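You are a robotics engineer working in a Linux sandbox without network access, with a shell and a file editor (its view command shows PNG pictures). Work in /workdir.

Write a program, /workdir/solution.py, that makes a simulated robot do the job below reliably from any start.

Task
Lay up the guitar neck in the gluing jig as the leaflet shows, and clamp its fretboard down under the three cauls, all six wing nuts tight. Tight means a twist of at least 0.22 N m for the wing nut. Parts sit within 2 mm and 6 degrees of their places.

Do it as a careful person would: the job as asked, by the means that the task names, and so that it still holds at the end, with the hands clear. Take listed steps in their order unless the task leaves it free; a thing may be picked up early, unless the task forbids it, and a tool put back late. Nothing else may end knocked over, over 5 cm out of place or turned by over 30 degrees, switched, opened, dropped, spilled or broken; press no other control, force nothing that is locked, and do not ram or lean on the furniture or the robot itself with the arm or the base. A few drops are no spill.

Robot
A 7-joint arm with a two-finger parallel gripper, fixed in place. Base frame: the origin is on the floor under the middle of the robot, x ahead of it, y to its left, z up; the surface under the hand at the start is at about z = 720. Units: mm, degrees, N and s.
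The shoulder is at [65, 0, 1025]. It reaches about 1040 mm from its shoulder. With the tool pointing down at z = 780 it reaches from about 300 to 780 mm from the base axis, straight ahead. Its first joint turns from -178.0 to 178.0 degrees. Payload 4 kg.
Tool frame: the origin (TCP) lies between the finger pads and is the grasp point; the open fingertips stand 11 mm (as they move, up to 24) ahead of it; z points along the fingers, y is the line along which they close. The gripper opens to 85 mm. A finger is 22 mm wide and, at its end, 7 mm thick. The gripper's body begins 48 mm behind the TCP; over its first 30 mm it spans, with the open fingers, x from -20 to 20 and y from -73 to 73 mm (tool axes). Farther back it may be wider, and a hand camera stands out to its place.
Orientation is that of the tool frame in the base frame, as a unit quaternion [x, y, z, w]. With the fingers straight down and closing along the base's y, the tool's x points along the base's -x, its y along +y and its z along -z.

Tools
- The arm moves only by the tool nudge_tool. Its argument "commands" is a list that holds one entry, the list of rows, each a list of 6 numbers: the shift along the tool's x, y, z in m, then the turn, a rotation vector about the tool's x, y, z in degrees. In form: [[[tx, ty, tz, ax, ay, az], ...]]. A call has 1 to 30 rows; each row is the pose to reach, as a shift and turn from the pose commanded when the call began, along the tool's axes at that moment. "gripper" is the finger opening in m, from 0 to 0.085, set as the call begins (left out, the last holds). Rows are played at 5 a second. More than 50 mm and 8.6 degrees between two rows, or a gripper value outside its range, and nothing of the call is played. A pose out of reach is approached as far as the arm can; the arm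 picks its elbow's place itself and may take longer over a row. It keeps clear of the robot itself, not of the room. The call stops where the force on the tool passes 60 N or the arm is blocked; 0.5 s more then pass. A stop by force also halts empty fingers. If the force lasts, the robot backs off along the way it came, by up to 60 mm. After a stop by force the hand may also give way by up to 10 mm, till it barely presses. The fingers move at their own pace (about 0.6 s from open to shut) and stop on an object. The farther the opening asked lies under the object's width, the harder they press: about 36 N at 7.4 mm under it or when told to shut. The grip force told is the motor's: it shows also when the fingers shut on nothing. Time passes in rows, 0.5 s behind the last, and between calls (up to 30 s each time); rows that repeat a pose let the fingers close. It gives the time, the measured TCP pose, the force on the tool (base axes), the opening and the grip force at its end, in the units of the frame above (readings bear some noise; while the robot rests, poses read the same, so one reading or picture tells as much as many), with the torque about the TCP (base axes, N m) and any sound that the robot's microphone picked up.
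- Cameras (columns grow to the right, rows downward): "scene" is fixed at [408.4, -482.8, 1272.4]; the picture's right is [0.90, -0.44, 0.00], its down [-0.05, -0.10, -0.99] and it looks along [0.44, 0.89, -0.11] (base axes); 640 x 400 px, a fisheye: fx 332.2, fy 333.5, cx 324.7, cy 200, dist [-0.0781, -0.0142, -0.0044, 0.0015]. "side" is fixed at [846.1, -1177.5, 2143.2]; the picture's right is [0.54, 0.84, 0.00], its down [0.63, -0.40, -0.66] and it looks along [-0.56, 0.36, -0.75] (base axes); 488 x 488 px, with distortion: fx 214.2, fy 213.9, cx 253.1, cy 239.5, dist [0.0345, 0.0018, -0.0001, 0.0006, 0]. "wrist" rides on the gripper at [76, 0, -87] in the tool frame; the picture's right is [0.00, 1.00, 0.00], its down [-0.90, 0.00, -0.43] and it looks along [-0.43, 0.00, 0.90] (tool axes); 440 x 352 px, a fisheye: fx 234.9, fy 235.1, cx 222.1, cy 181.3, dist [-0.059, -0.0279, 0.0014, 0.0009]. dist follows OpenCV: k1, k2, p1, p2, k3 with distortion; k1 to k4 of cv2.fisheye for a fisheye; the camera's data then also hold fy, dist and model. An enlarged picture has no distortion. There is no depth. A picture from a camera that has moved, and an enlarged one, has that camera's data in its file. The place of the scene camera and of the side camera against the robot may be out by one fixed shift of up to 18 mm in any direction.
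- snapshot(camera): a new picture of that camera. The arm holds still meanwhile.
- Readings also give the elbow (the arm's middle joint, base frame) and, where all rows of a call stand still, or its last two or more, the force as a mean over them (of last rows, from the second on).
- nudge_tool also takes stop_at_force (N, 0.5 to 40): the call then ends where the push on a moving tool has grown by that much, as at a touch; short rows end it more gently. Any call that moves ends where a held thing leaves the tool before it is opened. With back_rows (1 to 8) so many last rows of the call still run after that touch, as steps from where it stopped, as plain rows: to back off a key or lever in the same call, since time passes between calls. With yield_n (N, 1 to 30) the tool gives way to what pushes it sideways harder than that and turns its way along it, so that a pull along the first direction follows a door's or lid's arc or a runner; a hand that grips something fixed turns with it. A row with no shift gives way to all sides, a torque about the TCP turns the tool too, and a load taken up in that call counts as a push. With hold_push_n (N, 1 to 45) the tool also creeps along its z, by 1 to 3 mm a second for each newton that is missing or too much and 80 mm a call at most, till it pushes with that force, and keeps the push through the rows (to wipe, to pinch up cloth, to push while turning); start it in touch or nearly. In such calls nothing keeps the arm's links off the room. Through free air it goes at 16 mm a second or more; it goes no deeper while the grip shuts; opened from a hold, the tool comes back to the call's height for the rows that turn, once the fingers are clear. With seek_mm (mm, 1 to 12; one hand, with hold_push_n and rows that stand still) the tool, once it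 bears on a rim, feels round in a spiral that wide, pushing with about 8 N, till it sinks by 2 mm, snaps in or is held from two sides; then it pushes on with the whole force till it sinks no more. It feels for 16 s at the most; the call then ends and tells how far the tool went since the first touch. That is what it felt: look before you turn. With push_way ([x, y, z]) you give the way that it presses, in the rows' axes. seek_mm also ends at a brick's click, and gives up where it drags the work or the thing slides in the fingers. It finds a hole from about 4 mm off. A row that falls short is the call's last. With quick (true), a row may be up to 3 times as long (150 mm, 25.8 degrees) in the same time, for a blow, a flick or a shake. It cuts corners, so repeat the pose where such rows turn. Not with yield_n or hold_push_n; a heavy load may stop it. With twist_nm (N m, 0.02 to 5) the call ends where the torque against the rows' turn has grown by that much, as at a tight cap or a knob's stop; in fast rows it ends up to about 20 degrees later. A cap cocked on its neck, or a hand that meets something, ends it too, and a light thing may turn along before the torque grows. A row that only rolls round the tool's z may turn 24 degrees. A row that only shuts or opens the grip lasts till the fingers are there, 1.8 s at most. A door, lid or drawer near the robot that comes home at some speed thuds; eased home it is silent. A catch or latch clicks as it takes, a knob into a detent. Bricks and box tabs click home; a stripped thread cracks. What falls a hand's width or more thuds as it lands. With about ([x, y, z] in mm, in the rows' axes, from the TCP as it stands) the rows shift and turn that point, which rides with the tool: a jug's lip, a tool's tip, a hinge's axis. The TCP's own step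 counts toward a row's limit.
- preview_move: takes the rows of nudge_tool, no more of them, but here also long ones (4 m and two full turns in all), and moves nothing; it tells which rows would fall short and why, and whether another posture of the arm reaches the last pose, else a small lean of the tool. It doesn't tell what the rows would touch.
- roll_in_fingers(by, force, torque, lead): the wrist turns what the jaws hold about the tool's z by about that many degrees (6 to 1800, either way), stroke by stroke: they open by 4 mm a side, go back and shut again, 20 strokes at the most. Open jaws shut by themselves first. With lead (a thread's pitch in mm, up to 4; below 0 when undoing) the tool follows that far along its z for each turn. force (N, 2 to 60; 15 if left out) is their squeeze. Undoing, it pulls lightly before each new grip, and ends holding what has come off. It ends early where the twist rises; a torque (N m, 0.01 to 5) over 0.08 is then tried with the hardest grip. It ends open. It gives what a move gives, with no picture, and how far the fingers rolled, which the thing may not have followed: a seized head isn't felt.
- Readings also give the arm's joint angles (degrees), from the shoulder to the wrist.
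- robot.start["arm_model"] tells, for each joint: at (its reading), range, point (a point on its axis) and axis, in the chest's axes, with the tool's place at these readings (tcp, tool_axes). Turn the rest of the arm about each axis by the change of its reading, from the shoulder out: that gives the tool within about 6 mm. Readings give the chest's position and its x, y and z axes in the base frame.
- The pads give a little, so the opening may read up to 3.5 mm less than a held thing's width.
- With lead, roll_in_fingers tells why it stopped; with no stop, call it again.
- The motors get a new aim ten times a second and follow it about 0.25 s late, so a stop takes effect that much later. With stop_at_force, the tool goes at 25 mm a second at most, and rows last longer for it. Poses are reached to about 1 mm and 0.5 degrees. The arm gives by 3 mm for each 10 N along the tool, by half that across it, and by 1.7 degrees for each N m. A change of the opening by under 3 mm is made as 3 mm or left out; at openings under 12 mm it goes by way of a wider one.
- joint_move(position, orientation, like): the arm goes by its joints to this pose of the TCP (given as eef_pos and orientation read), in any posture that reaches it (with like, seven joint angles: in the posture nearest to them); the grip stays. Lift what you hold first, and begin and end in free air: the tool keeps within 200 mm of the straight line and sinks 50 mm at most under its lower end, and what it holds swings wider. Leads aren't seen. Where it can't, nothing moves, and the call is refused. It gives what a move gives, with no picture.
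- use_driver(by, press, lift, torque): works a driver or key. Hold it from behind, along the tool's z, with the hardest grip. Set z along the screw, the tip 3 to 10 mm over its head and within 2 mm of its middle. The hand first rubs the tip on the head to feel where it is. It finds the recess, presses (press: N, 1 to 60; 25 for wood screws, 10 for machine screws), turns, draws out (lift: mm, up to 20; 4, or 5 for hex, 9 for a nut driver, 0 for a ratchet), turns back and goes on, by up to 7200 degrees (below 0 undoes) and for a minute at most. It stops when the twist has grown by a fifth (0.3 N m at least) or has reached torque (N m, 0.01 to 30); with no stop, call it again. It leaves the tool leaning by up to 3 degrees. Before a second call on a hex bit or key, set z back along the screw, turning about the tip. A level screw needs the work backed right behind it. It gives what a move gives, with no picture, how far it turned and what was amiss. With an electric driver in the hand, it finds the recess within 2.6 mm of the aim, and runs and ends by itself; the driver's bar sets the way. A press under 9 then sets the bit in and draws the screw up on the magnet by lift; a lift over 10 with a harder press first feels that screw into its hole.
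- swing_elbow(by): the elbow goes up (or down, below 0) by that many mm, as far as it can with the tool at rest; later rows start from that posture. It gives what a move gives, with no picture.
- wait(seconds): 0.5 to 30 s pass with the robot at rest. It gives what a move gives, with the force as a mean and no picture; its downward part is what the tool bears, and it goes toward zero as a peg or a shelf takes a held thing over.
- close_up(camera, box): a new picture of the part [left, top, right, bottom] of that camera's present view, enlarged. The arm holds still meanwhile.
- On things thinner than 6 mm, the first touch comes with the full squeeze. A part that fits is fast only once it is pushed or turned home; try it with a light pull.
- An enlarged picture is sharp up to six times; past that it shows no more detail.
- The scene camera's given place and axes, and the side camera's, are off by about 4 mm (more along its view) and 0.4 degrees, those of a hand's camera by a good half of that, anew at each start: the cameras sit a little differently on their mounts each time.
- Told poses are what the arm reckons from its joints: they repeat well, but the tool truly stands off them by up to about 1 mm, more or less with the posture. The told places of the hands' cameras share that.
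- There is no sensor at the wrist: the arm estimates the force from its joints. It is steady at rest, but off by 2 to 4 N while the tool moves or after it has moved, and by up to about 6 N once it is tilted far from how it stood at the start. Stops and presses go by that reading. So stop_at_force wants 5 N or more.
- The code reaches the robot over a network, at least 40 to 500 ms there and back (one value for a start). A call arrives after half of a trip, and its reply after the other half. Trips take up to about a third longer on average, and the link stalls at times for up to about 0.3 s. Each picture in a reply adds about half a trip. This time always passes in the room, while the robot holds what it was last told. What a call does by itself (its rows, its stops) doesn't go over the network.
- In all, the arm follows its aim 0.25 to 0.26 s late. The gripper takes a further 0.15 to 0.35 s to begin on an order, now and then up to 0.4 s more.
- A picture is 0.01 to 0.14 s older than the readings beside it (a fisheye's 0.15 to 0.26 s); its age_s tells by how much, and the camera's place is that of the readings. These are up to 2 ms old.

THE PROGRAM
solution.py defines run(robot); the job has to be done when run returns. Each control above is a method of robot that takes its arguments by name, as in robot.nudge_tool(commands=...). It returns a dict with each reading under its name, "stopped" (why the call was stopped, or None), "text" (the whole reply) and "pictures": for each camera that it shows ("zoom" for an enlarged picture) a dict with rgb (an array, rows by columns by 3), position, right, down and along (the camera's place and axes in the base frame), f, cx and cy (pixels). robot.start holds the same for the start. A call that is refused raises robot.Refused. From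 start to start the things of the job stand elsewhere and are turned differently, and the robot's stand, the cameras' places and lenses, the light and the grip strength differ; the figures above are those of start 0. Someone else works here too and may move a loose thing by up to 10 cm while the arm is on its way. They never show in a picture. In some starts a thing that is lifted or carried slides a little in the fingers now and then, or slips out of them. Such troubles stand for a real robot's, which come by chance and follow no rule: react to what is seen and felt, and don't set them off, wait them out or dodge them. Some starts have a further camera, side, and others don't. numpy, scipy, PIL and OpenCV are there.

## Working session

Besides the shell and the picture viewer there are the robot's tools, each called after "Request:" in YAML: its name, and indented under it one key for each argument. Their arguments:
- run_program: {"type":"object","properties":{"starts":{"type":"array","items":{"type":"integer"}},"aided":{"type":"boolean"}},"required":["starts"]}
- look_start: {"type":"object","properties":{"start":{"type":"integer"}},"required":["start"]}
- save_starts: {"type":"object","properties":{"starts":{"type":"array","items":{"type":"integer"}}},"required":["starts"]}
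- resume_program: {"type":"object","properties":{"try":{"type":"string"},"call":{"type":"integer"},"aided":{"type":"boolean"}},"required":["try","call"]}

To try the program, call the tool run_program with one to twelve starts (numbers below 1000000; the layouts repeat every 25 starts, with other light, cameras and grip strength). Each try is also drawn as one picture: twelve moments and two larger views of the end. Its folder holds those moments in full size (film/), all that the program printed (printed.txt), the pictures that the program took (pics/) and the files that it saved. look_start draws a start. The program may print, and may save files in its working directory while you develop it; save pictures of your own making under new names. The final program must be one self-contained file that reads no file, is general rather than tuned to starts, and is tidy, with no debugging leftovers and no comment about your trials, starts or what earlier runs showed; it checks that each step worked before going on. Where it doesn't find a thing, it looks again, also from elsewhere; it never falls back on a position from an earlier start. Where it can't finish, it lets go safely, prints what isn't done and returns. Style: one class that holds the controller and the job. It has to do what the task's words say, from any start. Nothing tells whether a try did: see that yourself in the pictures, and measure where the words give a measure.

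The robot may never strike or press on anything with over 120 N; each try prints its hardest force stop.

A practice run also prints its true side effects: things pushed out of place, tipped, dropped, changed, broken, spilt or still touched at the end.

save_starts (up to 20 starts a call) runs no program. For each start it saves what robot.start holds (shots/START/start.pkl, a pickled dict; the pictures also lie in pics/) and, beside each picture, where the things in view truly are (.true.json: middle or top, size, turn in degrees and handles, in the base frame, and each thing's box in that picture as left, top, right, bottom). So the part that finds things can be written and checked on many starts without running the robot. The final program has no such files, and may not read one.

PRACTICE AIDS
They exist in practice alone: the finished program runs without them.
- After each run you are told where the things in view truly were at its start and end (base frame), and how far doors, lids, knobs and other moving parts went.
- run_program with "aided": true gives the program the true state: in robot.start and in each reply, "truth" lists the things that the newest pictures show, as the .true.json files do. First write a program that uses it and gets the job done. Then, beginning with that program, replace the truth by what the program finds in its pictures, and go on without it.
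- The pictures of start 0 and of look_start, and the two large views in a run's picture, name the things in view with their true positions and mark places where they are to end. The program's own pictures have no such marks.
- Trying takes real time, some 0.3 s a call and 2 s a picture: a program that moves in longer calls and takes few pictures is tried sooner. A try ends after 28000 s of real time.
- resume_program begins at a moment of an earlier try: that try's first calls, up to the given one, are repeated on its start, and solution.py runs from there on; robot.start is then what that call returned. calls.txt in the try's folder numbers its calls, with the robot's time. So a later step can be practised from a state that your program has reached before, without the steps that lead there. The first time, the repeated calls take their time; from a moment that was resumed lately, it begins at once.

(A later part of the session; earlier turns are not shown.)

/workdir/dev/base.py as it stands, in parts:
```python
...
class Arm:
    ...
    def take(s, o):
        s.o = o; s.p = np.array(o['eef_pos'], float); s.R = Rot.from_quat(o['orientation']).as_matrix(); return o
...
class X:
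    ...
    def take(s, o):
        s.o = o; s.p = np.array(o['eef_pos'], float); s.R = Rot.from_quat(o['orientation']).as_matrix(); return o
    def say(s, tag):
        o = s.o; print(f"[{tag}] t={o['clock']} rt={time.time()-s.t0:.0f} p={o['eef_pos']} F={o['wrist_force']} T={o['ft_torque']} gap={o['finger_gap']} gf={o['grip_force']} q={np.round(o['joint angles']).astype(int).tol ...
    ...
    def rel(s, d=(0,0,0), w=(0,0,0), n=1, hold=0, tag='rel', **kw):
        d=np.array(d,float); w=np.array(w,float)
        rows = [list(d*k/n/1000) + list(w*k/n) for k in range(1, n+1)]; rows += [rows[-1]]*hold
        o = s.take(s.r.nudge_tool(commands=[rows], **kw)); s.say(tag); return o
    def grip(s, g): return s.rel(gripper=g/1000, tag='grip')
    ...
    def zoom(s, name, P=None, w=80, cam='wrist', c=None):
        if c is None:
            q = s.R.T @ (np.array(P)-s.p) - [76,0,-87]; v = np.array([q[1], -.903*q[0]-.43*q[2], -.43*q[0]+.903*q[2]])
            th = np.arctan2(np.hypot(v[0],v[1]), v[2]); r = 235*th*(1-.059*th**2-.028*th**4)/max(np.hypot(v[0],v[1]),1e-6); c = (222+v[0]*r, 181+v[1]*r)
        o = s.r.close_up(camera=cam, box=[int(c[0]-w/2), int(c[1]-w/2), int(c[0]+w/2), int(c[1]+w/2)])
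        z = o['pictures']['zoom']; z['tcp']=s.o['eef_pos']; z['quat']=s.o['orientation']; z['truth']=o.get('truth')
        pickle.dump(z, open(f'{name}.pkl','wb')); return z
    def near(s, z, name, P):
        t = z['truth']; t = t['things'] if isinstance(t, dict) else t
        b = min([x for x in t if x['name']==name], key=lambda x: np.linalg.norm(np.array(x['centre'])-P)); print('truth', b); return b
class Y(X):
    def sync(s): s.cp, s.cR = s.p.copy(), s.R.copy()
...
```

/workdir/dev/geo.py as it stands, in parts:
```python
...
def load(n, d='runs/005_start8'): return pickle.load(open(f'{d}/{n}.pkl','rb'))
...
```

View /workdir/pics/m.png

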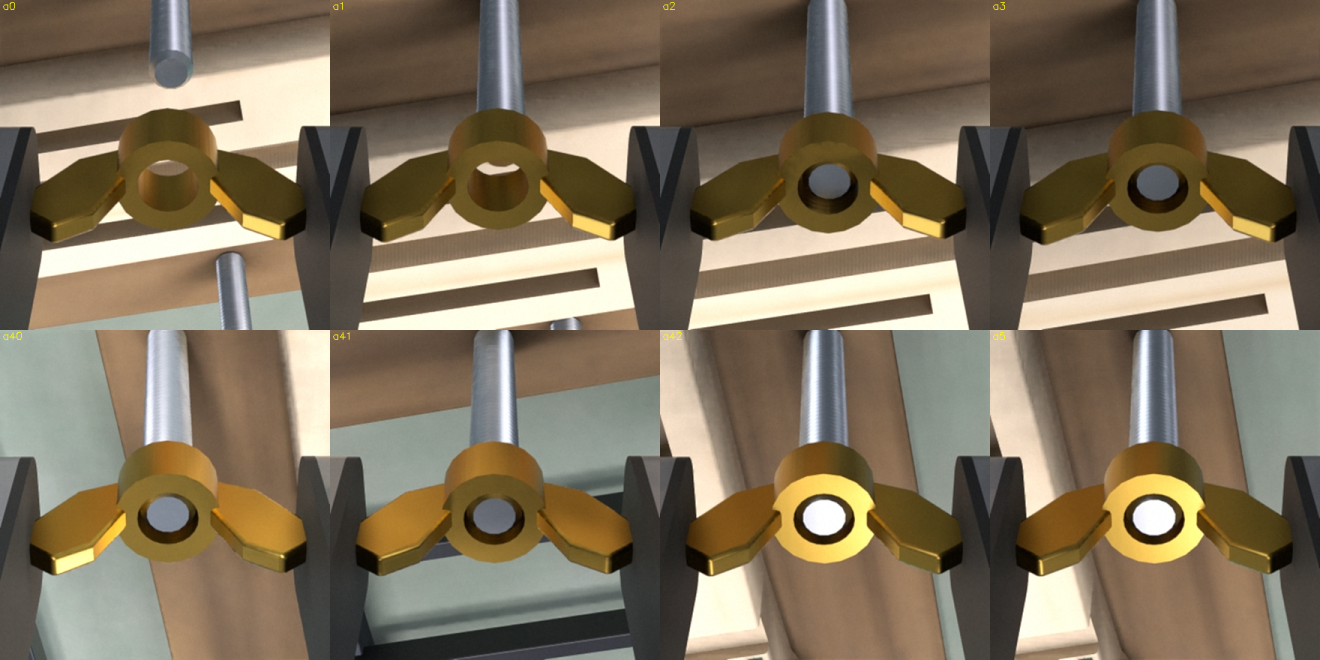

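```bash
cd /workdir; tail -3 runs/010_start8/calls.txt; cat dev/base.py > solution.py; cat >> solution.py <<'EOF'
def run(robot):
    if 'eef_pos' not in robot.start: robot.start.update(robot.wait(seconds=.5))
    x = Y(robot); x.sync()
    def see(n): z=x.zoom(n, x.p-[0,0,25]); x.near(z,'wing nut',x.p)
    def stroke(a, g, dz=0, per=23.9, **kw):
        n=int(np.ceil(abs(a)/per)); rows=[[0]*6]+[[0,0,dz*k/n/1000,0,0,a*k/n] for k in range(1,n+1)]
        x.take(robot.nudge_tool(commands=[rows], gripper=g/1000, **kw)); x.say(f'stroke {a}')
    x.rel((0,0,-2)); 
    stroke(-180, 48); see('b0')
    x.take(robot.roll_in_fingers(by=360, force=20, torque=.25, lead=1.25)); x.say('roll_in'); see('b1')
    t=x.near(x.zoom('b2', x.p-[0,0,25]),'wing nut',x.p)
    yaw=np.degrees(np.arctan2(x.R[1,1],x.R[0,1])); d=(yaw-t['yaw']+90)%180-90
    if x.o['joint angles'][6]-d<20: d-=180
    print('d',d); x.grip(48); stroke(d,48)
    for i in range(14):
        stroke(180, 28, .625, twist_nm=.3); see(f'c{i:02d}')
        if x.o['stopped']: break
        stroke(-180, 48)
EOF
```

```text
84 147.1 s close_up
85 148.9 s nudge_tool
86 149.3 s close_up
```

Request:
resume_program:
  try: "010_start8"
  call: 85
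  aided: true

```text
start 8: the program ran to its end; ended at 287 s after 50 calls; force stops 1, the hardest at 78 N; side effects: none; picture: runs/011_start8/film.png
truly, at the start (base frame, mm): truss rod middle [477.0, 130.0, 733.0], turned -90.0 degrees; carbon strip middle [511.0, 130.0, 733.0], turned -90.0 degrees; carbon strip middle [545.0, 130.0, 733.0], turned -90.0 degrees; slotted fretboard middle [421.0, 130.0, 731.0], turned -90.0 degrees; bone nut middle [572.0, 78.0, 726.0], turned 167.0 degrees; cork-faced caul middle [500.0, -170.0, 729.0], turned 77.0 degrees; cork-faced caul middle [426.0, -280.0, 729.0], turned -169.0 degrees; cork-faced caul middle [568.0, -270.0, 729.0], turned 78.0 degrees; wing nut middle [527.0, 357.0, 727.0], turned 47.0 degrees; wing nut middle [398.0, 443.0, 727.0], turned 93.0 degrees; wing nut middle [574.0, 593.0, 727.0], turned -78.0 degrees; wing nut middle [516.0, 562.0, 727.0], turned -17.0 degrees; wing nut middle [353.0, 374.0, 727.0], turned 93.0 degrees; wing nut middle [590.0, 496.0, 727.0], turned -132.0 degrees
truly, at the end (base frame, mm): truss rod middle [477.0, 130.0, 733.0], turned -90.0 degrees; carbon strip middle [511.0, 130.0, 733.0], turned -90.0 degrees; carbon strip middle [545.0, 130.0, 733.0], turned -90.0 degrees; slotted fretboard middle [421.0, 130.0, 731.0], turned -90.0 degrees; cork-faced caul middle [500.0, -170.0, 729.0], turned 77.0 degrees; cork-faced caul middle [426.0, -280.0, 729.0], turned -169.0 degrees; cork-faced caul middle [568.0, -270.0, 729.0], turned 78.0 degrees; wing nut middle [527.0, 357.0, 727.0], turned 47.0 degrees; wing nut middle [398.0, 443.0, 727.0], turned 93.0 degrees; wing nut middle [574.0, 593.0, 727.0], turned -78.0 degrees; wing nut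 middle [520.0, 519.0, 726.0], turned 21.0 degrees; wing nut middle [353.0, 374.0, 727.0], turned 93.0 degrees; wing nut middle [590.0, 496.0, 727.0], turned -132.0 degrees
, -2.5, 3.6] T=[0.01, 0.31, 0.0] gap=28.4 gf=0.9 q=[68, 68, 50, 65, -48, 68, -89]  ['stops so far: 1, the hardest at 78 N']
truth {'name': 'wing nut', 'centre': [520.0, 519.0, 726.0], 'size': [38.0, 15.0, 20.0], 'yaw': 21.0, 'tilt': 118, 'foot_top_z': [715.0, 737.0]}
[stroke -180] t=247.9 rt=139 p=[491.9, 450.6, 743.9] F=[1.3, -0.7, -0.8] T=[0.06, 0.13, -0.21] gap=48.4 gf=0.1 q=[30, 69, -44, 62, 47, 67, 39]  ['stops so far: 1, the hardest at 78 N']
[stroke 180] t=253.1 rt=146 p=[492.4, 449.7, 745.1] F=[0.4, -2.1, 3.3] T=[0.03, 0.26, 0.02] gap=28.4 gf=1.2 q=[68, 69, 52, 65, -50, 68, -88]  ['stops so far: 1, the hardest at 78 N']
truth {'name': 'wing nut', 'centre': [520.0, 519.0, 726.0], 'size': [38.0, 15.0, 20.0], 'yaw': 21.0, 'tilt': 118, 'foot_top_z': [715.0, 737.0]}
[stroke -180] t=258.1 rt=154 p=[491.9, 450.6, 742.9] F=[0.1, -0.8, -0.1] T=[0.1, 0.03, 0.03] gap=48.4 gf=0.0 q=[31, 68, -41, 62, 44, 66, 40]  ['stops so far: 1, the hardest at 78 N']
[stroke 180] t=262.1 rt=159 p=[492.5, 449.3, 745.0] F=[-0.1, -2.9, 4.4] T=[0.05, 0.31, -0.16] gap=28.8 gf=0.9 q=[68, 69, 52, 65, -50, 68, -88]  ['stops so far: 1, the hardest at 78 N']
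truth {'name': 'wing nut', 'centre': [520.0, 519.0, 726.0], 'size': [38.0, 15.0, 20.0], 'yaw': 21.0, 'tilt': 118, 'foot_top_z': [715.0, 737.0]}
[stroke -180] t=267.1 rt=167 p=[491.6, 450.5, 742.9] F=[-0.3, 0.0, 1.4] T=[-0.15, -0.12, -0.08] gap=48.4 gf=0.5 q=[31, 68, -41, 62, 44, 65, 40]  ['stops so far: 1, the hardest at 78 N']
[stroke 180] t=272.4 rt=173 p=[491.5, 450.0, 745.0] F=[-1.4, -1.9, 6.9] T=[-0.12, 0.19, 0.03] gap=28.8 gf=1.2 q=[68, 69, 52, 65, -50, 68, -88]  ['stops so far: 1, the hardest at 78 N']
truth {'name': 'wing nut', 'centre': [520.0, 519.0, 726.0], 'size': [38.0, 15.0, 20.0], 'yaw': 21.0, 'tilt': 118, 'foot_top_z': [715.0, 737.0]}
[stroke -180] t=277.8 rt=180 p=[490.3, 451.0, 742.6] F=[-0.5, 0.3, 1.4] T=[0.29, 0.06, 0.2] gap=48.8 gf=0.5 q=[31, 68, -41, 62, 44, 65, 40]  ['stops so far: 1, the hardest at 78 N']
[stroke 180] t=281.8 rt=185 p=[491.8, 450.7, 745.1] F=[-0.3, -0.3, 5.6] T=[0.21, 0.38, 0.04] gap=27.9 gf=0.8 q=[68, 68, 52, 65, -50, 68, -88]  ['stops so far: 1, the hardest at 78 N']
truth {'name': 'wing nut', 'centre': [520.0, 519.0, 726.0], 'size': [38.0, 15.0, 20.0], 'yaw': 21.0, 'tilt': 118, 'foot_top_z': [715.0, 737.0]}
[stroke -180] t=286.8 rt=192 p=[490.7, 451.6, 742.8] F=[0.8, 1.1, 2.3] T=[0.03, 0.18, -0.04] gap=47.5 gf=0.1 q=[31, 68, -41, 62, 44, 65, 40]  ['stops so far: 1, the hardest at 78 N']
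```

```bash
cd /workdir; head -12 runs/011*/printed.txt | cut -c1-400
```

```text
[rel] t=142.8 rt=1 p=[490.9, 450.9, 749.7] F=[1.1, -1.2, -1.1] T=[0.34, 0.25, -0.06] gap=27.9 gf=0.1 q=[72, 73, 65, 64, -61, 76, -176]  ['stops so far: 1, the hardest at 78 N']
[stroke -180] t=147.0 rt=6 p=[490.9, 450.6, 749.3] F=[1.7, -0.4, 0.1] T=[0.0, 0.13, -0.01] gap=48.0 gf=0.1 q=[32, 66, -36, 62, 39, 64, -50]  ['stops so far: 1, the hardest at 78 N']
truth {'name': 'wing nut', 'centre': [520.0, 519.0, 726.0], 'size': [38.0, 15.0, 20.0], 'yaw': 21.0, 'tilt': 118, 'foot_top_z': [715.0, 737.0]}
[roll_in] t=150.9 rt=11 p=[490.9, 450.7, 749.2] F=[1.6, -0.2, -0.1] T=[-0.08, 0.13, -0.04] gap=0.0 gf=29.6 q=[32, 66, -36, 62, 39, 64, -50]  ['mean force: [1.43, -0.13, 0.02]', 'stops so far: 1, the hardest at 78 N', 'fingers rolled: 0.0', 'strokes: 0', 'stopped: the jaws are shut, and hold nothing']
truth {'name': 'wing nut', 'centre': [520.0, 519.0, 726.0], 'size': [38.0, 15.0, 20.0], 'yaw': 21.0, 'tilt': 118, 'foot_top_z': [715.0, 737.0]}
truth {'name': 'wing nut', 'centre': [520.0, 519.0, 726.0], 'size': [38.0, 15.0, 20.0], 'yaw': 21.0, 'tilt': 118, 'foot_top_z': [715.0, 737.0]}
d -91.77788906376475
[grip] t=153.5 rt=16 p=[490.9, 450.7, 749.2] F=[1.4, 0.0, 0.0] T=[-0.1, 0.1, -0.03] gap=48.4 gf=0.1 q=[32, 66, -36, 62, 39, 64, -50]  ['mean force: [1.48, -0.16, 0.04]', 'stops so far: 1, the hardest at 78 N']
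[stroke -91.77788906376475] t=156.1 rt=19 p=[491.4, 451.3, 749.6] F=[0.9, -1.2, -0.8] T=[0.2, 0.02, -0.17] gap=48.4 gf=0.0 q=[26, 73, -56, 61, 58, 73, 34]  ['stops so far: 1, the hardest at 78 N']
[stroke 180] t=160.8 rt=25 p=[490.2, 451.2, 748.5] F=[-0.2, 0.4, -0.7] T=[-0.14, -0.11, 0.05] gap=28.4 gf=0.1 q=[66, 66, 45, 65, -43, 66, -91]  ['stops so far: 1, the hardest at 78 N']
truth {'name': 'wing nut', 'centre': [520.0, 519.0, 726.0], 'size': [38.0, 15.0, 20.0], 'yaw': 21.0, 'tilt': 118, 'foot_top_z': [715.0, 737.0]}
[stroke -180] t=165.3 rt=31 p=[491.0, 450.8, 749.1] F=[0.3, -0.5, -0.5] T=[0.16, 0.02, -0.17] gap=48.4 gf=0.0 q=[28, 70, -49, 62, 52, 69, 37]  ['stops so far: 1, the hardest at 78 N']
```

```bash
cd /workdir; ls; ls dev runs shots; cat dev/base.py; cat dev/geo.py
```

```text
dev
pics
runs
scan
shots
solution.py
start0
dev:
base.py
geo.py
mont.py
pk.py

runs:
002_start1
003_start0
004_start8
005_start8
006_start8
007_start8
008_start8
009_start8
009_start9
010_start8
011_start8

shots:
0
1
10
11
2
3
4
5
6
7
8
9
import numpy as np, cv2, json, pickle, time
from scipy.spatial.transform import Rotation as Rot

def rz(a): return Rot.from_euler('z', a, degrees=True).as_matrix()
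def ry(a): return Rot.from_euler('y', a, degrees=True).as_matrix()
def rx(a): return Rot.from_euler('x', a, degrees=True).as_matrix()
DOWN = np.diag([-1., 1., -1.])
class Arm:
    def __init__(s, robot):
        s.r = robot; s.take(robot.start); s.cp, s.cR = s.p.copy(), s.R.copy()
    def take(s, o):
        s.o = o; s.p = np.array(o['eef_pos'], float); s.R = Rot.from_quat(o['orientation']).as_matrix(); return o
    def go(s, p, R=None, step=45, turn=8, hold=0, **kw):
        p = np.array(p, float); R = s.cR if R is None else R
        while True:
            d = s.cR.T @ (p - s.cp); w = Rot.from_matrix(s.cR.T @ R).as_rotvec(degrees=True)
            n = max(1, int(np.ceil(max(np.linalg.norm(d)/step, np.linalg.norm(w)/turn))))
            m = min(n, 30 - hold)
            rows = [list(d*k/n/1000) + list(w*k/n) for k in range(1, m+1)]
            if m == n: rows += [rows[-1]]*hold
            o = s.take(s.r.nudge_tool(commands=[rows], **kw))
            if o['stopped']:
                print('STOP', o['text']); s.cp, s.cR = s.p.copy(), s.R.copy(); return o
            s.cp = s.cp + s.cR @ (d*m/n); s.cR = s.cR @ Rot.from_rotvec(w*m/n, degrees=True).as_matrix()
            if m == n: return o
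    def cam_pose(s, target, dist, yaw, tilt=0):
        """tool pose so that the camera looks at target; tilt 0 = camera straight down"""
        R = rz(yaw) @ DOWN @ ry(25.5 - tilt)
        along = R @ np.array([-0.43, 0, 0.903])
        c = np.array(target) - dist*along
        return c - R @ np.array([76, 0, -87.]), R

class Kin:
    def __init__(s, start):
        m = start['arm_model']; c = np.array(start['chest position'], float)
        s.at = np.array(m['at']); s.lo, s.hi = np.array(m['range']).T
        s.pt = np.array(m['point']) + c; s.ax = np.array(m['axis']); s.ax /= np.linalg.norm(s.ax, axis=1)[:, None]
        s.p0 = np.array(m['tcp']) + c; s.R0 = Rot.from_matrix(np.array(m['tool_axes']).T).as_matrix()
    def fk(s, q):
        R = np.eye(3); t = np.zeros(3); P = []; A = []
        for i in range(7):
            P.append(R @ s.pt[i] + t); A.append(R @ s.ax[i])
            Ri = cv2.Rodrigues(s.ax[i]*np.radians(q[i]-s.at[i]))[0]
            t = t + R @ (s.pt[i] - Ri @ s.pt[i]); R = R @ Ri
        return R @ s.p0 + t, R @ s.R0, np.array(P), np.array(A)
    def ik(s, p, R, q0, margin=3):
        q = np.array(q0, float)
        for it in range(100):
            pp, RR, P, A = s.fk(q)
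            e = np.r_[(p-pp)/300, cv2.Rodrigues(R @ RR.T)[0].ravel()]
            if np.abs(e).max() < 1e-3: return q
            J = np.vstack([np.cross(A, pp-P).T/300, A.T])
            dq = J.T @ np.linalg.solve(J @ J.T + 1e-3*np.eye(6), e)
            dq *= min(1, .3/np.abs(dq).max())
            q = np.clip(q + np.degrees(dq), s.lo+margin, s.hi-margin)
        return None
    def best(s, p, R):
        az = np.degrees(np.arctan2(p[1], p[0]-60))
        out = []
        for j7 in (0, 100, -100):
            q = s.ik(p, R, [az, 35, 0, 75, 0, 70, j7])
            if q is not None: out.append(q)
        return min(out, key=lambda q: abs(q[2])+abs(q[4])+.2*abs(q[6])) if out else None
def look_pose(target, dist, az, tilt, px=(0,0)):
    """camera on the side az (deg) of the tool; tilt = lean of the view from straight down, toward az"""
    R = rz(az+180) @ DOWN @ ry(25.5 + tilt)
    along = R @ np.array([-0.43, 0, 0.903])
    c = np.array(target, float) - dist*along
    return c - R @ np.array([76, 0, -87.]), R

def unit(az): return np.array([np.cos(np.radians(az)), np.sin(np.radians(az)), 0.])
def pose_R(az, lean=0): return rz(az+180) @ DOWN @ ry(lean)   # camera on side az, fingers lean toward az
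def tip(g): return 11 + .95*(np.sqrt(57.15**2-(g/2-4.9)**2) - 43.04)
class X:
    def __init__(s, robot):
        s.r = robot; s.take(robot.start); s.t0 = time.time()
    def take(s, o):
        s.o = o; s.p = np.array(o['eef_pos'], float); s.R = Rot.from_quat(o['orientation']).as_matrix(); return o
    def say(s, tag):
        o = s.o; print(f"[{tag}] t={o['clock']} rt={time.time()-s.t0:.0f} p={o['eef_pos']} F={o['wrist_force']} T={o['ft_torque']} gap={o['finger_gap']} gf={o['grip_force']} q={np.round(o['joint angles']).astype(int).tolist()} ", [l[:150] for l in o['text'].split('\n') if l.split(':')[0] not in ('clock','eef_pos','orientation','wrist_force','ft_torque','finger_gap','grip_force','joint angles','elbow','chest position','chest axes') and not l.startswith('joints allow') and not l.startswith('truth')])
    def go(s, p, R=None, step=45, turn=8, hold=0, tag='go', **kw):
        p = np.array(p, float); R = s.R if R is None else R
        while True:
            d = s.R.T @ (p - s.p); w = Rot.from_matrix(s.R.T @ R).as_rotvec(degrees=True)
            n = max(1, int(np.ceil(max(np.linalg.norm(d)/step, np.linalg.norm(w)/turn))))
            m = min(n, 30 - hold)
            rows = [list(d*k/n/1000) + list(w*k/n) for k in range(1, m+1)]
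            if m == n: rows += [rows[-1]]*hold
            o = s.take(s.r.nudge_tool(commands=[rows], **kw)); s.say(tag)
            if o['stopped'] or m == n: return o
    def rel(s, d=(0,0,0), w=(0,0,0), n=1, hold=0, tag='rel', **kw):
        d=np.array(d,float); w=np.array(w,float)
        rows = [list(d*k/n/1000) + list(w*k/n) for k in range(1, n+1)]; rows += [rows[-1]]*hold
        o = s.take(s.r.nudge_tool(commands=[rows], **kw)); s.say(tag); return o
    def grip(s, g): return s.rel(gripper=g/1000, tag='grip')
    def roll(s, a, **kw): return s.rel(w=(0,0,a), n=int(np.ceil(abs(a)/23.9)), tag='roll', **kw)
    def zoom(s, name, P=None, w=80, cam='wrist', c=None):
        if c is None:
            q = s.R.T @ (np.array(P)-s.p) - [76,0,-87]; v = np.array([q[1], -.903*q[0]-.43*q[2], -.43*q[0]+.903*q[2]])
            th = np.arctan2(np.hypot(v[0],v[1]), v[2]); r = 235*th*(1-.059*th**2-.028*th**4)/max(np.hypot(v[0],v[1]),1e-6); c = (222+v[0]*r, 181+v[1]*r)
        o = s.r.close_up(camera=cam, box=[int(c[0]-w/2), int(c[1]-w/2), int(c[0]+w/2), int(c[1]+w/2)])
        z = o['pictures']['zoom']; z['tcp']=s.o['eef_pos']; z['quat']=s.o['orientation']; z['truth']=o.get('truth')
        pickle.dump(z, open(f'{name}.pkl','wb')); return z
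    def near(s, z, name, P):
        t = z['truth']; t = t['things'] if isinstance(t, dict) else t
        b = min([x for x in t if x['name']==name], key=lambda x: np.linalg.norm(np.array(x['centre'])-P)); print('truth', b); return b
class Y(X):
    def sync(s): s.cp, s.cR = s.p.copy(), s.R.copy()
    def cmd(s, poses, tag, **kw):
        rows = [list(s.cR.T@(p-s.cp)/1000)+list(Rot.from_matrix(s.cR.T@R).as_rotvec(degrees=True)) for p,R in poses]
        s.take(s.r.nudge_tool(commands=[rows], **kw)); s.cp, s.cR = poses[-1]
        if s.o['stopped'] or 'hold_push_n' in kw: s.cp = np.r_[s.cp[:2], s.p[2]]
        s.say(tag)
    def line(s, p, R, tag='line', step=45, turn=8, hold=0, **kw):
        p=np.array(p,float); w = Rot.from_matrix(s.cR.T @ R).as_rotvec(degrees=True)
        n = max(1, int(np.ceil(max(np.linalg.norm(p-s.cp)/step, np.linalg.norm(w)/turn))))
        ps=[(s.cp+(p-s.cp)*k/n, s.cR@Rot.from_rotvec(w*k/n,degrees=True).as_matrix()) for k in range(1,n+1)]
        s.cmd(ps+[ps[-1]]*hold, tag, **kw)
    def turn(s, a, per=23.9, dz=0, **kw):
        n=int(np.ceil(abs(a)/per)); rows=[[0,0,dz*k/n/1000,0,0,a*k/n] for k in range(1,n+1)]
        s.take(s.r.nudge_tool(commands=[rows], **kw)); s.cR=s.cR@rz(a); s.say(f'turn {a}')
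import pickle, numpy as np, cv2
def load(n, d='runs/005_start8'): return pickle.load(open(f'{d}/{n}.pkl','rb'))
def ray(z,u,v):
    d = z['right']*(u-z['cx'])/z['f'] + z['down']*(v-z['cy'])/z['f'] + z['along']; return d/np.linalg.norm(d)
def onz(z,u,v,h):
    d=ray(z,u,v); return z['position']+d*(h-z['position'][2])/d[2]
def proj(z,P):
    q=np.asarray(P,float)-z['position']; w=q@z['along']
    return np.stack([z['cx']+z['f']*(q@z['right'])/w, z['cy']+z['f']*(q@z['down'])/w],-1)
def tri(obs):
    A=np.zeros((3,3)); b=np.zeros(3)
    for z,u,v in obs:
        d=ray(z,u,v); M=np.eye(3)-np.outer(d,d); A+=M; b+=M@z['position']
    P=np.linalg.solve(A,b); return np.round(P,2), [np.round(proj(z,P)-[u,v],1) for z,u,v in obs]
def crossings(z,p0,p1,thr=6):
    n=int(np.hypot(p1[0]-p0[0],p1[1]-p0[1])*4); t=np.linspace(0,1,n)
    us=p0[0]+t*(p1[0]-p0[0]); vs=p0[1]+t*(p1[1]-p0[1])
    im=cv2.GaussianBlur(z['rgb'].astype(np.float32),(0,0),.7)
    s=cv2.remap(im,us[None].astype(np.float32),vs[None].astype(np.float32),cv2.INTER_CUBIC)[0]
    g=np.linalg.norm(s[4:]-s[:-4],axis=1)
    return [(us[i+2],vs[i+2],g[i]) for i in range(3,len(g)-3) if g[i]>thr and g[i]==g[i-3:i+4].max()]
```

```bash
cd /workdir; cat solution.py | head -120; cat dev/pk.py dev/mont.py; ls shots/0 shots/0/pics; python3 -c "
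import json
d=json.load(open('shots/0/pics/000_wrist.true.json')); print(json.dumps(d)[:1500])"
```

```text
import numpy as np, cv2, json, pickle, time
from scipy.spatial.transform import Rotation as Rot

def rz(a): return Rot.from_euler('z', a, degrees=True).as_matrix()
def ry(a): return Rot.from_euler('y', a, degrees=True).as_matrix()
def rx(a): return Rot.from_euler('x', a, degrees=True).as_matrix()
DOWN = np.diag([-1., 1., -1.])
class Arm:
    def __init__(s, robot):
        s.r = robot; s.take(robot.start); s.cp, s.cR = s.p.copy(), s.R.copy()
    def take(s, o):
        s.o = o; s.p = np.array(o['eef_pos'], float); s.R = Rot.from_quat(o['orientation']).as_matrix(); return o
    def go(s, p, R=None, step=45, turn=8, hold=0, **kw):
        p = np.array(p, float); R = s.cR if R is None else R
        while True:
            d = s.cR.T @ (p - s.cp); w = Rot.from_matrix(s.cR.T @ R).as_rotvec(degrees=True)
            n = max(1, int(np.ceil(max(np.linalg.norm(d)/step, np.linalg.norm(w)/turn))))
            m = min(n, 30 - hold)
            rows = [list(d*k/n/1000) + list(w*k/n) for k in range(1, m+1)]
            if m == n: rows += [rows[-1]]*hold
            o = s.take(s.r.nudge_tool(commands=[rows], **kw))
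            if o['stopped']:
                print('STOP', o['text']); s.cp, s.cR = s.p.copy(), s.R.copy(); return o
            s.cp = s.cp + s.cR @ (d*m/n); s.cR = s.cR @ Rot.from_rotvec(w*m/n, degrees=True).as_matrix()
            if m == n: return o
    def cam_pose(s, target, dist, yaw, tilt=0):
        """tool pose so that the camera looks at target; tilt 0 = camera straight down"""
        R = rz(yaw) @ DOWN @ ry(25.5 - tilt)
        along = R @ np.array([-0.43, 0, 0.903])
        c = np.array(target) - dist*along
        return c - R @ np.array([76, 0, -87.]), R

class Kin:
    def __init__(s, start):
        m = start['arm_model']; c = np.array(start['chest position'], float)
        s.at = np.array(m['at']); s.lo, s.hi = np.array(m['range']).T
        s.pt = np.array(m['point']) + c; s.ax = np.array(m['axis']); s.ax /= np.linalg.norm(s.ax, axis=1)[:, None]
        s.p0 = np.array(m['tcp']) + c; s.R0 = Rot.from_matrix(np.array(m['tool_axes']).T).as_matrix()
    def fk(s, q):
        R = np.eye(3); t = np.zeros(3); P = []; A = []
        for i in range(7):
            P.append(R @ s.pt[i] + t); A.append(R @ s.ax[i])
            Ri = cv2.Rodrigues(s.ax[i]*np.radians(q[i]-s.at[i]))[0]
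            t = t + R @ (s.pt[i] - Ri @ s.pt[i]); R = R @ Ri
        return R @ s.p0 + t, R @ s.R0, np.array(P), np.array(A)
    def ik(s, p, R, q0, margin=3):
        q = np.array(q0, float)
        for it in range(100):
            pp, RR, P, A = s.fk(q)
            e = np.r_[(p-pp)/300, cv2.Rodrigues(R @ RR.T)[0].ravel()]
            if np.abs(e).max() < 1e-3: return q
            J = np.vstack([np.cross(A, pp-P).T/300, A.T])
            dq = J.T @ np.linalg.solve(J @ J.T + 1e-3*np.eye(6), e)
            dq *= min(1, .3/np.abs(dq).max())
            q = np.clip(q + np.degrees(dq), s.lo+margin, s.hi-margin)
        return None
    def best(s, p, R):
        az = np.degrees(np.arctan2(p[1], p[0]-60))
        out = []
        for j7 in (0, 100, -100):
            q = s.ik(p, R, [az, 35, 0, 75, 0, 70, j7])
            if q is not None: out.append(q)
        return min(out, key=lambda q: abs(q[2])+abs(q[4])+.2*abs(q[6])) if out else None
def look_pose(target, dist, az, tilt, px=(0,0)):
    """camera on the side az (deg) of the tool; tilt = lean of the view from straight down, toward az"""
    R = rz(az+180) @ DOWN @ ry(25.5 + tilt)
    along = R @ np.array([-0.43, 0, 0.903])
    c = np.array(target, float) - dist*along
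    return c - R @ np.array([76, 0, -87.]), R

def unit(az): return np.array([np.cos(np.radians(az)), np.sin(np.radians(az)), 0.])
def pose_R(az, lean=0): return rz(az+180) @ DOWN @ ry(lean)   # camera on side az, fingers lean toward az
def tip(g): return 11 + .95*(np.sqrt(57.15**2-(g/2-4.9)**2) - 43.04)
class X:
    def __init__(s, robot):
        s.r = robot; s.take(robot.start); s.t0 = time.time()
    def take(s, o):
        s.o = o; s.p = np.array(o['eef_pos'], float); s.R = Rot.from_quat(o['orientation']).as_matrix(); return o
    def say(s, tag):
        o = s.o; print(f"[{tag}] t={o['clock']} rt={time.time()-s.t0:.0f} p={o['eef_pos']} F={o['wrist_force']} T={o['ft_torque']} gap={o['finger_gap']} gf={o['grip_force']} q={np.round(o['joint angles']).astype(int).tolist()} ", [l[:150] for l in o['text'].split('\n') if l.split(':')[0] not in ('clock','eef_pos','orientation','wrist_force','ft_torque','finger_gap','grip_force','joint angles','elbow','chest position','chest axes') and not l.startswith('joints allow') and not l.startswith('truth')])
    def go(s, p, R=None, step=45, turn=8, hold=0, tag='go', **kw):
        p = np.array(p, float); R = s.R if R is None else R
        while True:
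            d = s.R.T @ (p - s.p); w = Rot.from_matrix(s.R.T @ R).as_rotvec(degrees=True)
            n = max(1, int(np.ceil(max(np.linalg.norm(d)/step, np.linalg.norm(w)/turn))))
            m = min(n, 30 - hold)
            rows = [list(d*k/n/1000) + list(w*k/n) for k in range(1, m+1)]
            if m == n: rows += [rows[-1]]*hold
            o = s.take(s.r.nudge_tool(commands=[rows], **kw)); s.say(tag)
            if o['stopped'] or m == n: return o
    def rel(s, d=(0,0,0), w=(0,0,0), n=1, hold=0, tag='rel', **kw):
        d=np.array(d,float); w=np.array(w,float)
        rows = [list(d*k/n/1000) + list(w*k/n) for k in range(1, n+1)]; rows += [rows[-1]]*hold
        o = s.take(s.r.nudge_tool(commands=[rows], **kw)); s.say(tag); return o
    def grip(s, g): return s.rel(gripper=g/1000, tag='grip')
    def roll(s, a, **kw): return s.rel(w=(0,0,a), n=int(np.ceil(abs(a)/23.9)), tag='roll', **kw)
    def zoom(s, name, P=None, w=80, cam='wrist', c=None):
        if c is None:
            q = s.R.T @ (np.array(P)-s.p) - [76,0,-87]; v = np.array([q[1], -.903*q[0]-.43*q[2], -.43*q[0]+.903*q[2]])
            th = np.arctan2(np.hypot(v[0],v[1]), v[2]); r = 235*th*(1-.059*th**2-.028*th**4)/max(np.hypot(v[0],v[1]),1e-6); c = (222+v[0]*r, 181+v[1]*r)
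        o = s.r.close_up(camera=cam, box=[int(c[0]-w/2), int(c[1]-w/2), int(c[0]+w/2), int(c[1]+w/2)])
        z = o['pictures']['zoom']; z['tcp']=s.o['eef_pos']; z['quat']=s.o['orientation']; z['truth']=o.get('truth')
        pickle.dump(z, open(f'{name}.pkl','wb')); return z
    def near(s, z, name, P):
        t = z['truth']; t = t['things'] if isinstance(t, dict) else t
        b = min([x for x in t if x['name']==name], key=lambda x: np.linalg.norm(np.array(x['centre'])-P)); print('truth', b); return b
class Y(X):
    def sync(s): s.cp, s.cR = s.p.copy(), s.R.copy()
    def cmd(s, poses, tag, **kw):
        rows = [list(s.cR.T@(p-s.cp)/1000)+list(Rot.from_matrix(s.cR.T@R).as_rotvec(degrees=True)) for p,R in poses]
        s.take(s.r.nudge_tool(commands=[rows], **kw)); s.cp, s.cR = poses[-1]
        if s.o['stopped'] or 'hold_push_n' in kw: s.cp = np.r_[s.cp[:2], s.p[2]]
        s.say(tag)
    def line(s, p, R, tag='line', step=45, turn=8, hold=0, **kw):
        p=np.array(p,float); w = Rot.from_matrix(s.cR.T @ R).as_rotvec(degrees=True)
        n = max(1, int(np.ceil(max(np.linalg.norm(p-s.cp)/step, np.linalg.norm(w)/turn))))
        ps=[(s.cp+(p-s.cp)*k/n, s.cR@Rot.from_rotvec(w*k/n,degrees=True).as_matrix()) for k in range(1,n+1)]
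        s.cmd(ps+[ps[-1]]*hold, tag, **kw)
    def turn(s, a, per=23.9, dz=0, **kw):
        n=int(np.ceil(abs(a)/per)); rows=[[0,0,dz*k/n/1000,0,0,a*k/n] for k in range(1,n+1)]
import sys,pickle,cv2,numpy as np,glob,os
d=sys.argv[1]; d=glob.glob(f'runs/{d}*')[0]; names=sys.argv[3:]; cols=int(sys.argv[2])
ims=[]
for n in names:
    for f in sorted(glob.glob(f'{d}/{n}.pkl')) or sorted(glob.glob(f'{d}/pics/{n}.png')) or sorted(glob.glob(f'{d}/{n}.png')) or sorted(glob.glob(f'{d}/{n}.jpg')):
        im=pickle.load(open(f,'rb'))['rgb'][:,:,::-1].copy() if f.endswith('pkl') else cv2.imread(f)
        if im.shape[1]>440: im=cv2.resize(im,(440,int(440*im.shape[0]/im.shape[1])),interpolation=cv2.INTER_AREA)
        c=np.zeros((440,440,3),np.uint8); c[:im.shape[0],:im.shape[1]]=im[:440]
        cv2.putText(c,os.path.basename(f)[:-4],(3,12),cv2.FONT_HERSHEY_SIMPLEX,.45,(0,255,255),1); ims.append(c)
while len(ims)%cols: ims.append(np.zeros((440,440,3),np.uint8))
M=np.vstack([np.hstack(ims[i:i+cols]) for i in range(0,len(ims),cols)])
s=float(os.environ.get('S',1))
if s!=1: M=cv2.resize(M,None,fx=s,fy=s,interpolation=cv2.INTER_AREA if s<1 else cv2.INTER_CUBIC)
cv2.imwrite('pics/m.png',M)
import sys, cv2, numpy as np
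out=sys.argv[1]; cols=int(sys.argv[2]); sc=float(sys.argv[3]); fs=sys.argv[4:]
rot = False
ims=[]
for f in fs:
    r=f.endswith('@')
    im=cv2.imread(f.rstrip('@'))
    if r: im=im[::-1,::-1].copy()
    im=cv2.resize(im,None,fx=sc,fy=sc,interpolation=cv2.INTER_CUBIC if sc>1 else cv2.INTER_AREA)
    cv2.putText(im,f.split('/')[-1][:24],(3,12),cv2.FONT_HERSHEY_SIMPLEX,.4,(0,255,255),1)
    ims.append(im)
h=max(i.shape[0] for i in ims); w=max(i.shape[1] for i in ims)
rows=-(-len(ims)//cols)
M=np.zeros((rows*h,cols*w,3),np.uint8)
for k,i in enumerate(ims): M[k//cols*h:k//cols*h+i.shape[0],k%cols*w:k%cols*w+i.shape[1]]=i
cv2.imwrite(out,M)
shots/0:
pics
start.pkl

shots/0/pics:
000_scene.json
000_scene.png
000_scene.true.json
000_side.json
000_side.png
000_side.true.json
000_wrist.json
000_wrist.png
000_wrist.true.json
{"time_s": 0.0, "things": [{"name": "truss rod", "centre": [316.0, 358.0, 733.0], "size": [420.0, 9.0, 9.0], "yaw": -45.0, "tilt": 0, "foot_top_z": [728.0, 737.0], "box": [125, 193, 252, 297]}, {"name": "carbon strip", "centre": [340.0, 382.0, 733.0], "size": [380.0, 5.0, 9.0], "yaw": -45.0, "tilt": 0, "foot_top_z": [728.0, 737.0], "box": [137, 212, 256, 300]}, {"name": "carbon strip", "centre": [364.0, 407.0, 733.0], "size": [380.0, 5.0, 9.0], "yaw": -45.0, "tilt": 0, "foot_top_z": [728.0, 737.0], "box": [148, 222, 267, 303]}, {"name": "slotted fretboard", "centre": [277.0, 319.0, 731.0], "size": [458.0, 56.0, 6.0], "yaw": -45.0, "tilt": 0, "foot_top_z": [728.0, 734.0], "box": [135, 160, 245, 275]}, {"name": "bone nut", "centre": [574.0, 91.0, 726.0], "size": [6.0, 44.0, 12.0], "yaw": -114.0, "tilt": 0, "foot_top_z": [720.0, 732.0]}, {"name": "cork-faced caul", "centre": [554.0, 14.0, 729.0], "size": [22.0, 118.0, 19.0], "yaw": 42.0, "tilt": 0, "foot_top_z":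 [720.0, 739.0]}, {"name": "cork-faced caul", "centre": [536.0, 155.0, 729.0], "size": [22.0, 118.0, 19.0], "yaw": -26.0, "tilt": 0, "foot_top_z": [720.0, 739.0]}, {"name": "cork-faced caul", "centre": [668.0, 133.0, 729.0], "size": [22.0, 118.0, 19.0], "yaw": 85.0, "tilt": 0, "foot_top_z": [720.0, 739.0]}, {"name": "wing nut", "centre": [216.0, 589.0, 727.0], "size": [38.0, 15.0, 20.0], "yaw": -43.0, "tilt": 90, "foot_top_z": [714.0, 740.0], "box": [280, 209, 297, 223]}, {"name": "wing nut", "centre": [186.0, 574.0, 727.
```

```bash
cd /workdir; ls runs/005_start8 | head -80; ls runs/005_start8/pics | head -60; python3 dev/pk.py 005 3 'jig*' 'rack*' 
```

```text
boneA.pkl
boneC.pkl
calls.txt
caulA.pkl
caulB.pkl
film
film.png
headA.pkl
headB.pkl
heelA.pkl
heelB.pkl
jig0.pkl
jig1.pkl
jig2.pkl
jig3.pkl
jig4.pkl
jig5.pkl
jigs0.pkl
leaf0.pkl
leaf1.pkl
leaf2.pkl
leaf3.pkl
nutA.pkl
nutB.pkl
nutC.pkl
nutD.pkl
pics
plateA.pkl
printed.txt
rackA.pkl
rackB.pkl
rackC.pkl
rackD.pkl
solution.py
000_scene.json
000_scene.png
000_side.json
000_side.png
000_wrist.json
000_wrist.png
003_wrist.json
003_wrist.png
005_zoom.json
005_zoom.png
008_zoom.json
008_zoom.png
010_zoom.json
010_zoom.png
012_zoom.json
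012_zoom.png
015_zoom.json
015_zoom.png
017_zoom.json
017_zoom.png
020_zoom.json
020_zoom.png
023_zoom.json
023_zoom.png
026_zoom.json
026_zoom.png
029_zoom.json
029_zoom.png
032_zoom.json
032_zoom.png
035_zoom.json
035_zoom.png
038_zoom.json
038_zoom.png
041_zoom.json
041_zoom.png
044_zoom.json
044_zoom.png
047_zoom.json
047_zoom.png
050_zoom.json
050_zoom.png
053_zoom.json
053_zoom.png
056_zoom.json
056_zoom.png
059_zoom.json
059_zoom.png
061_zoom.json
061_zoom.png
064_zoom.json
064_zoom.png
066_zoom.json
066_zoom.png
069_zoom.json
069_zoom.png
072_zoom.json
072_zoom.png
074_zoom.json
074_zoom.png
```

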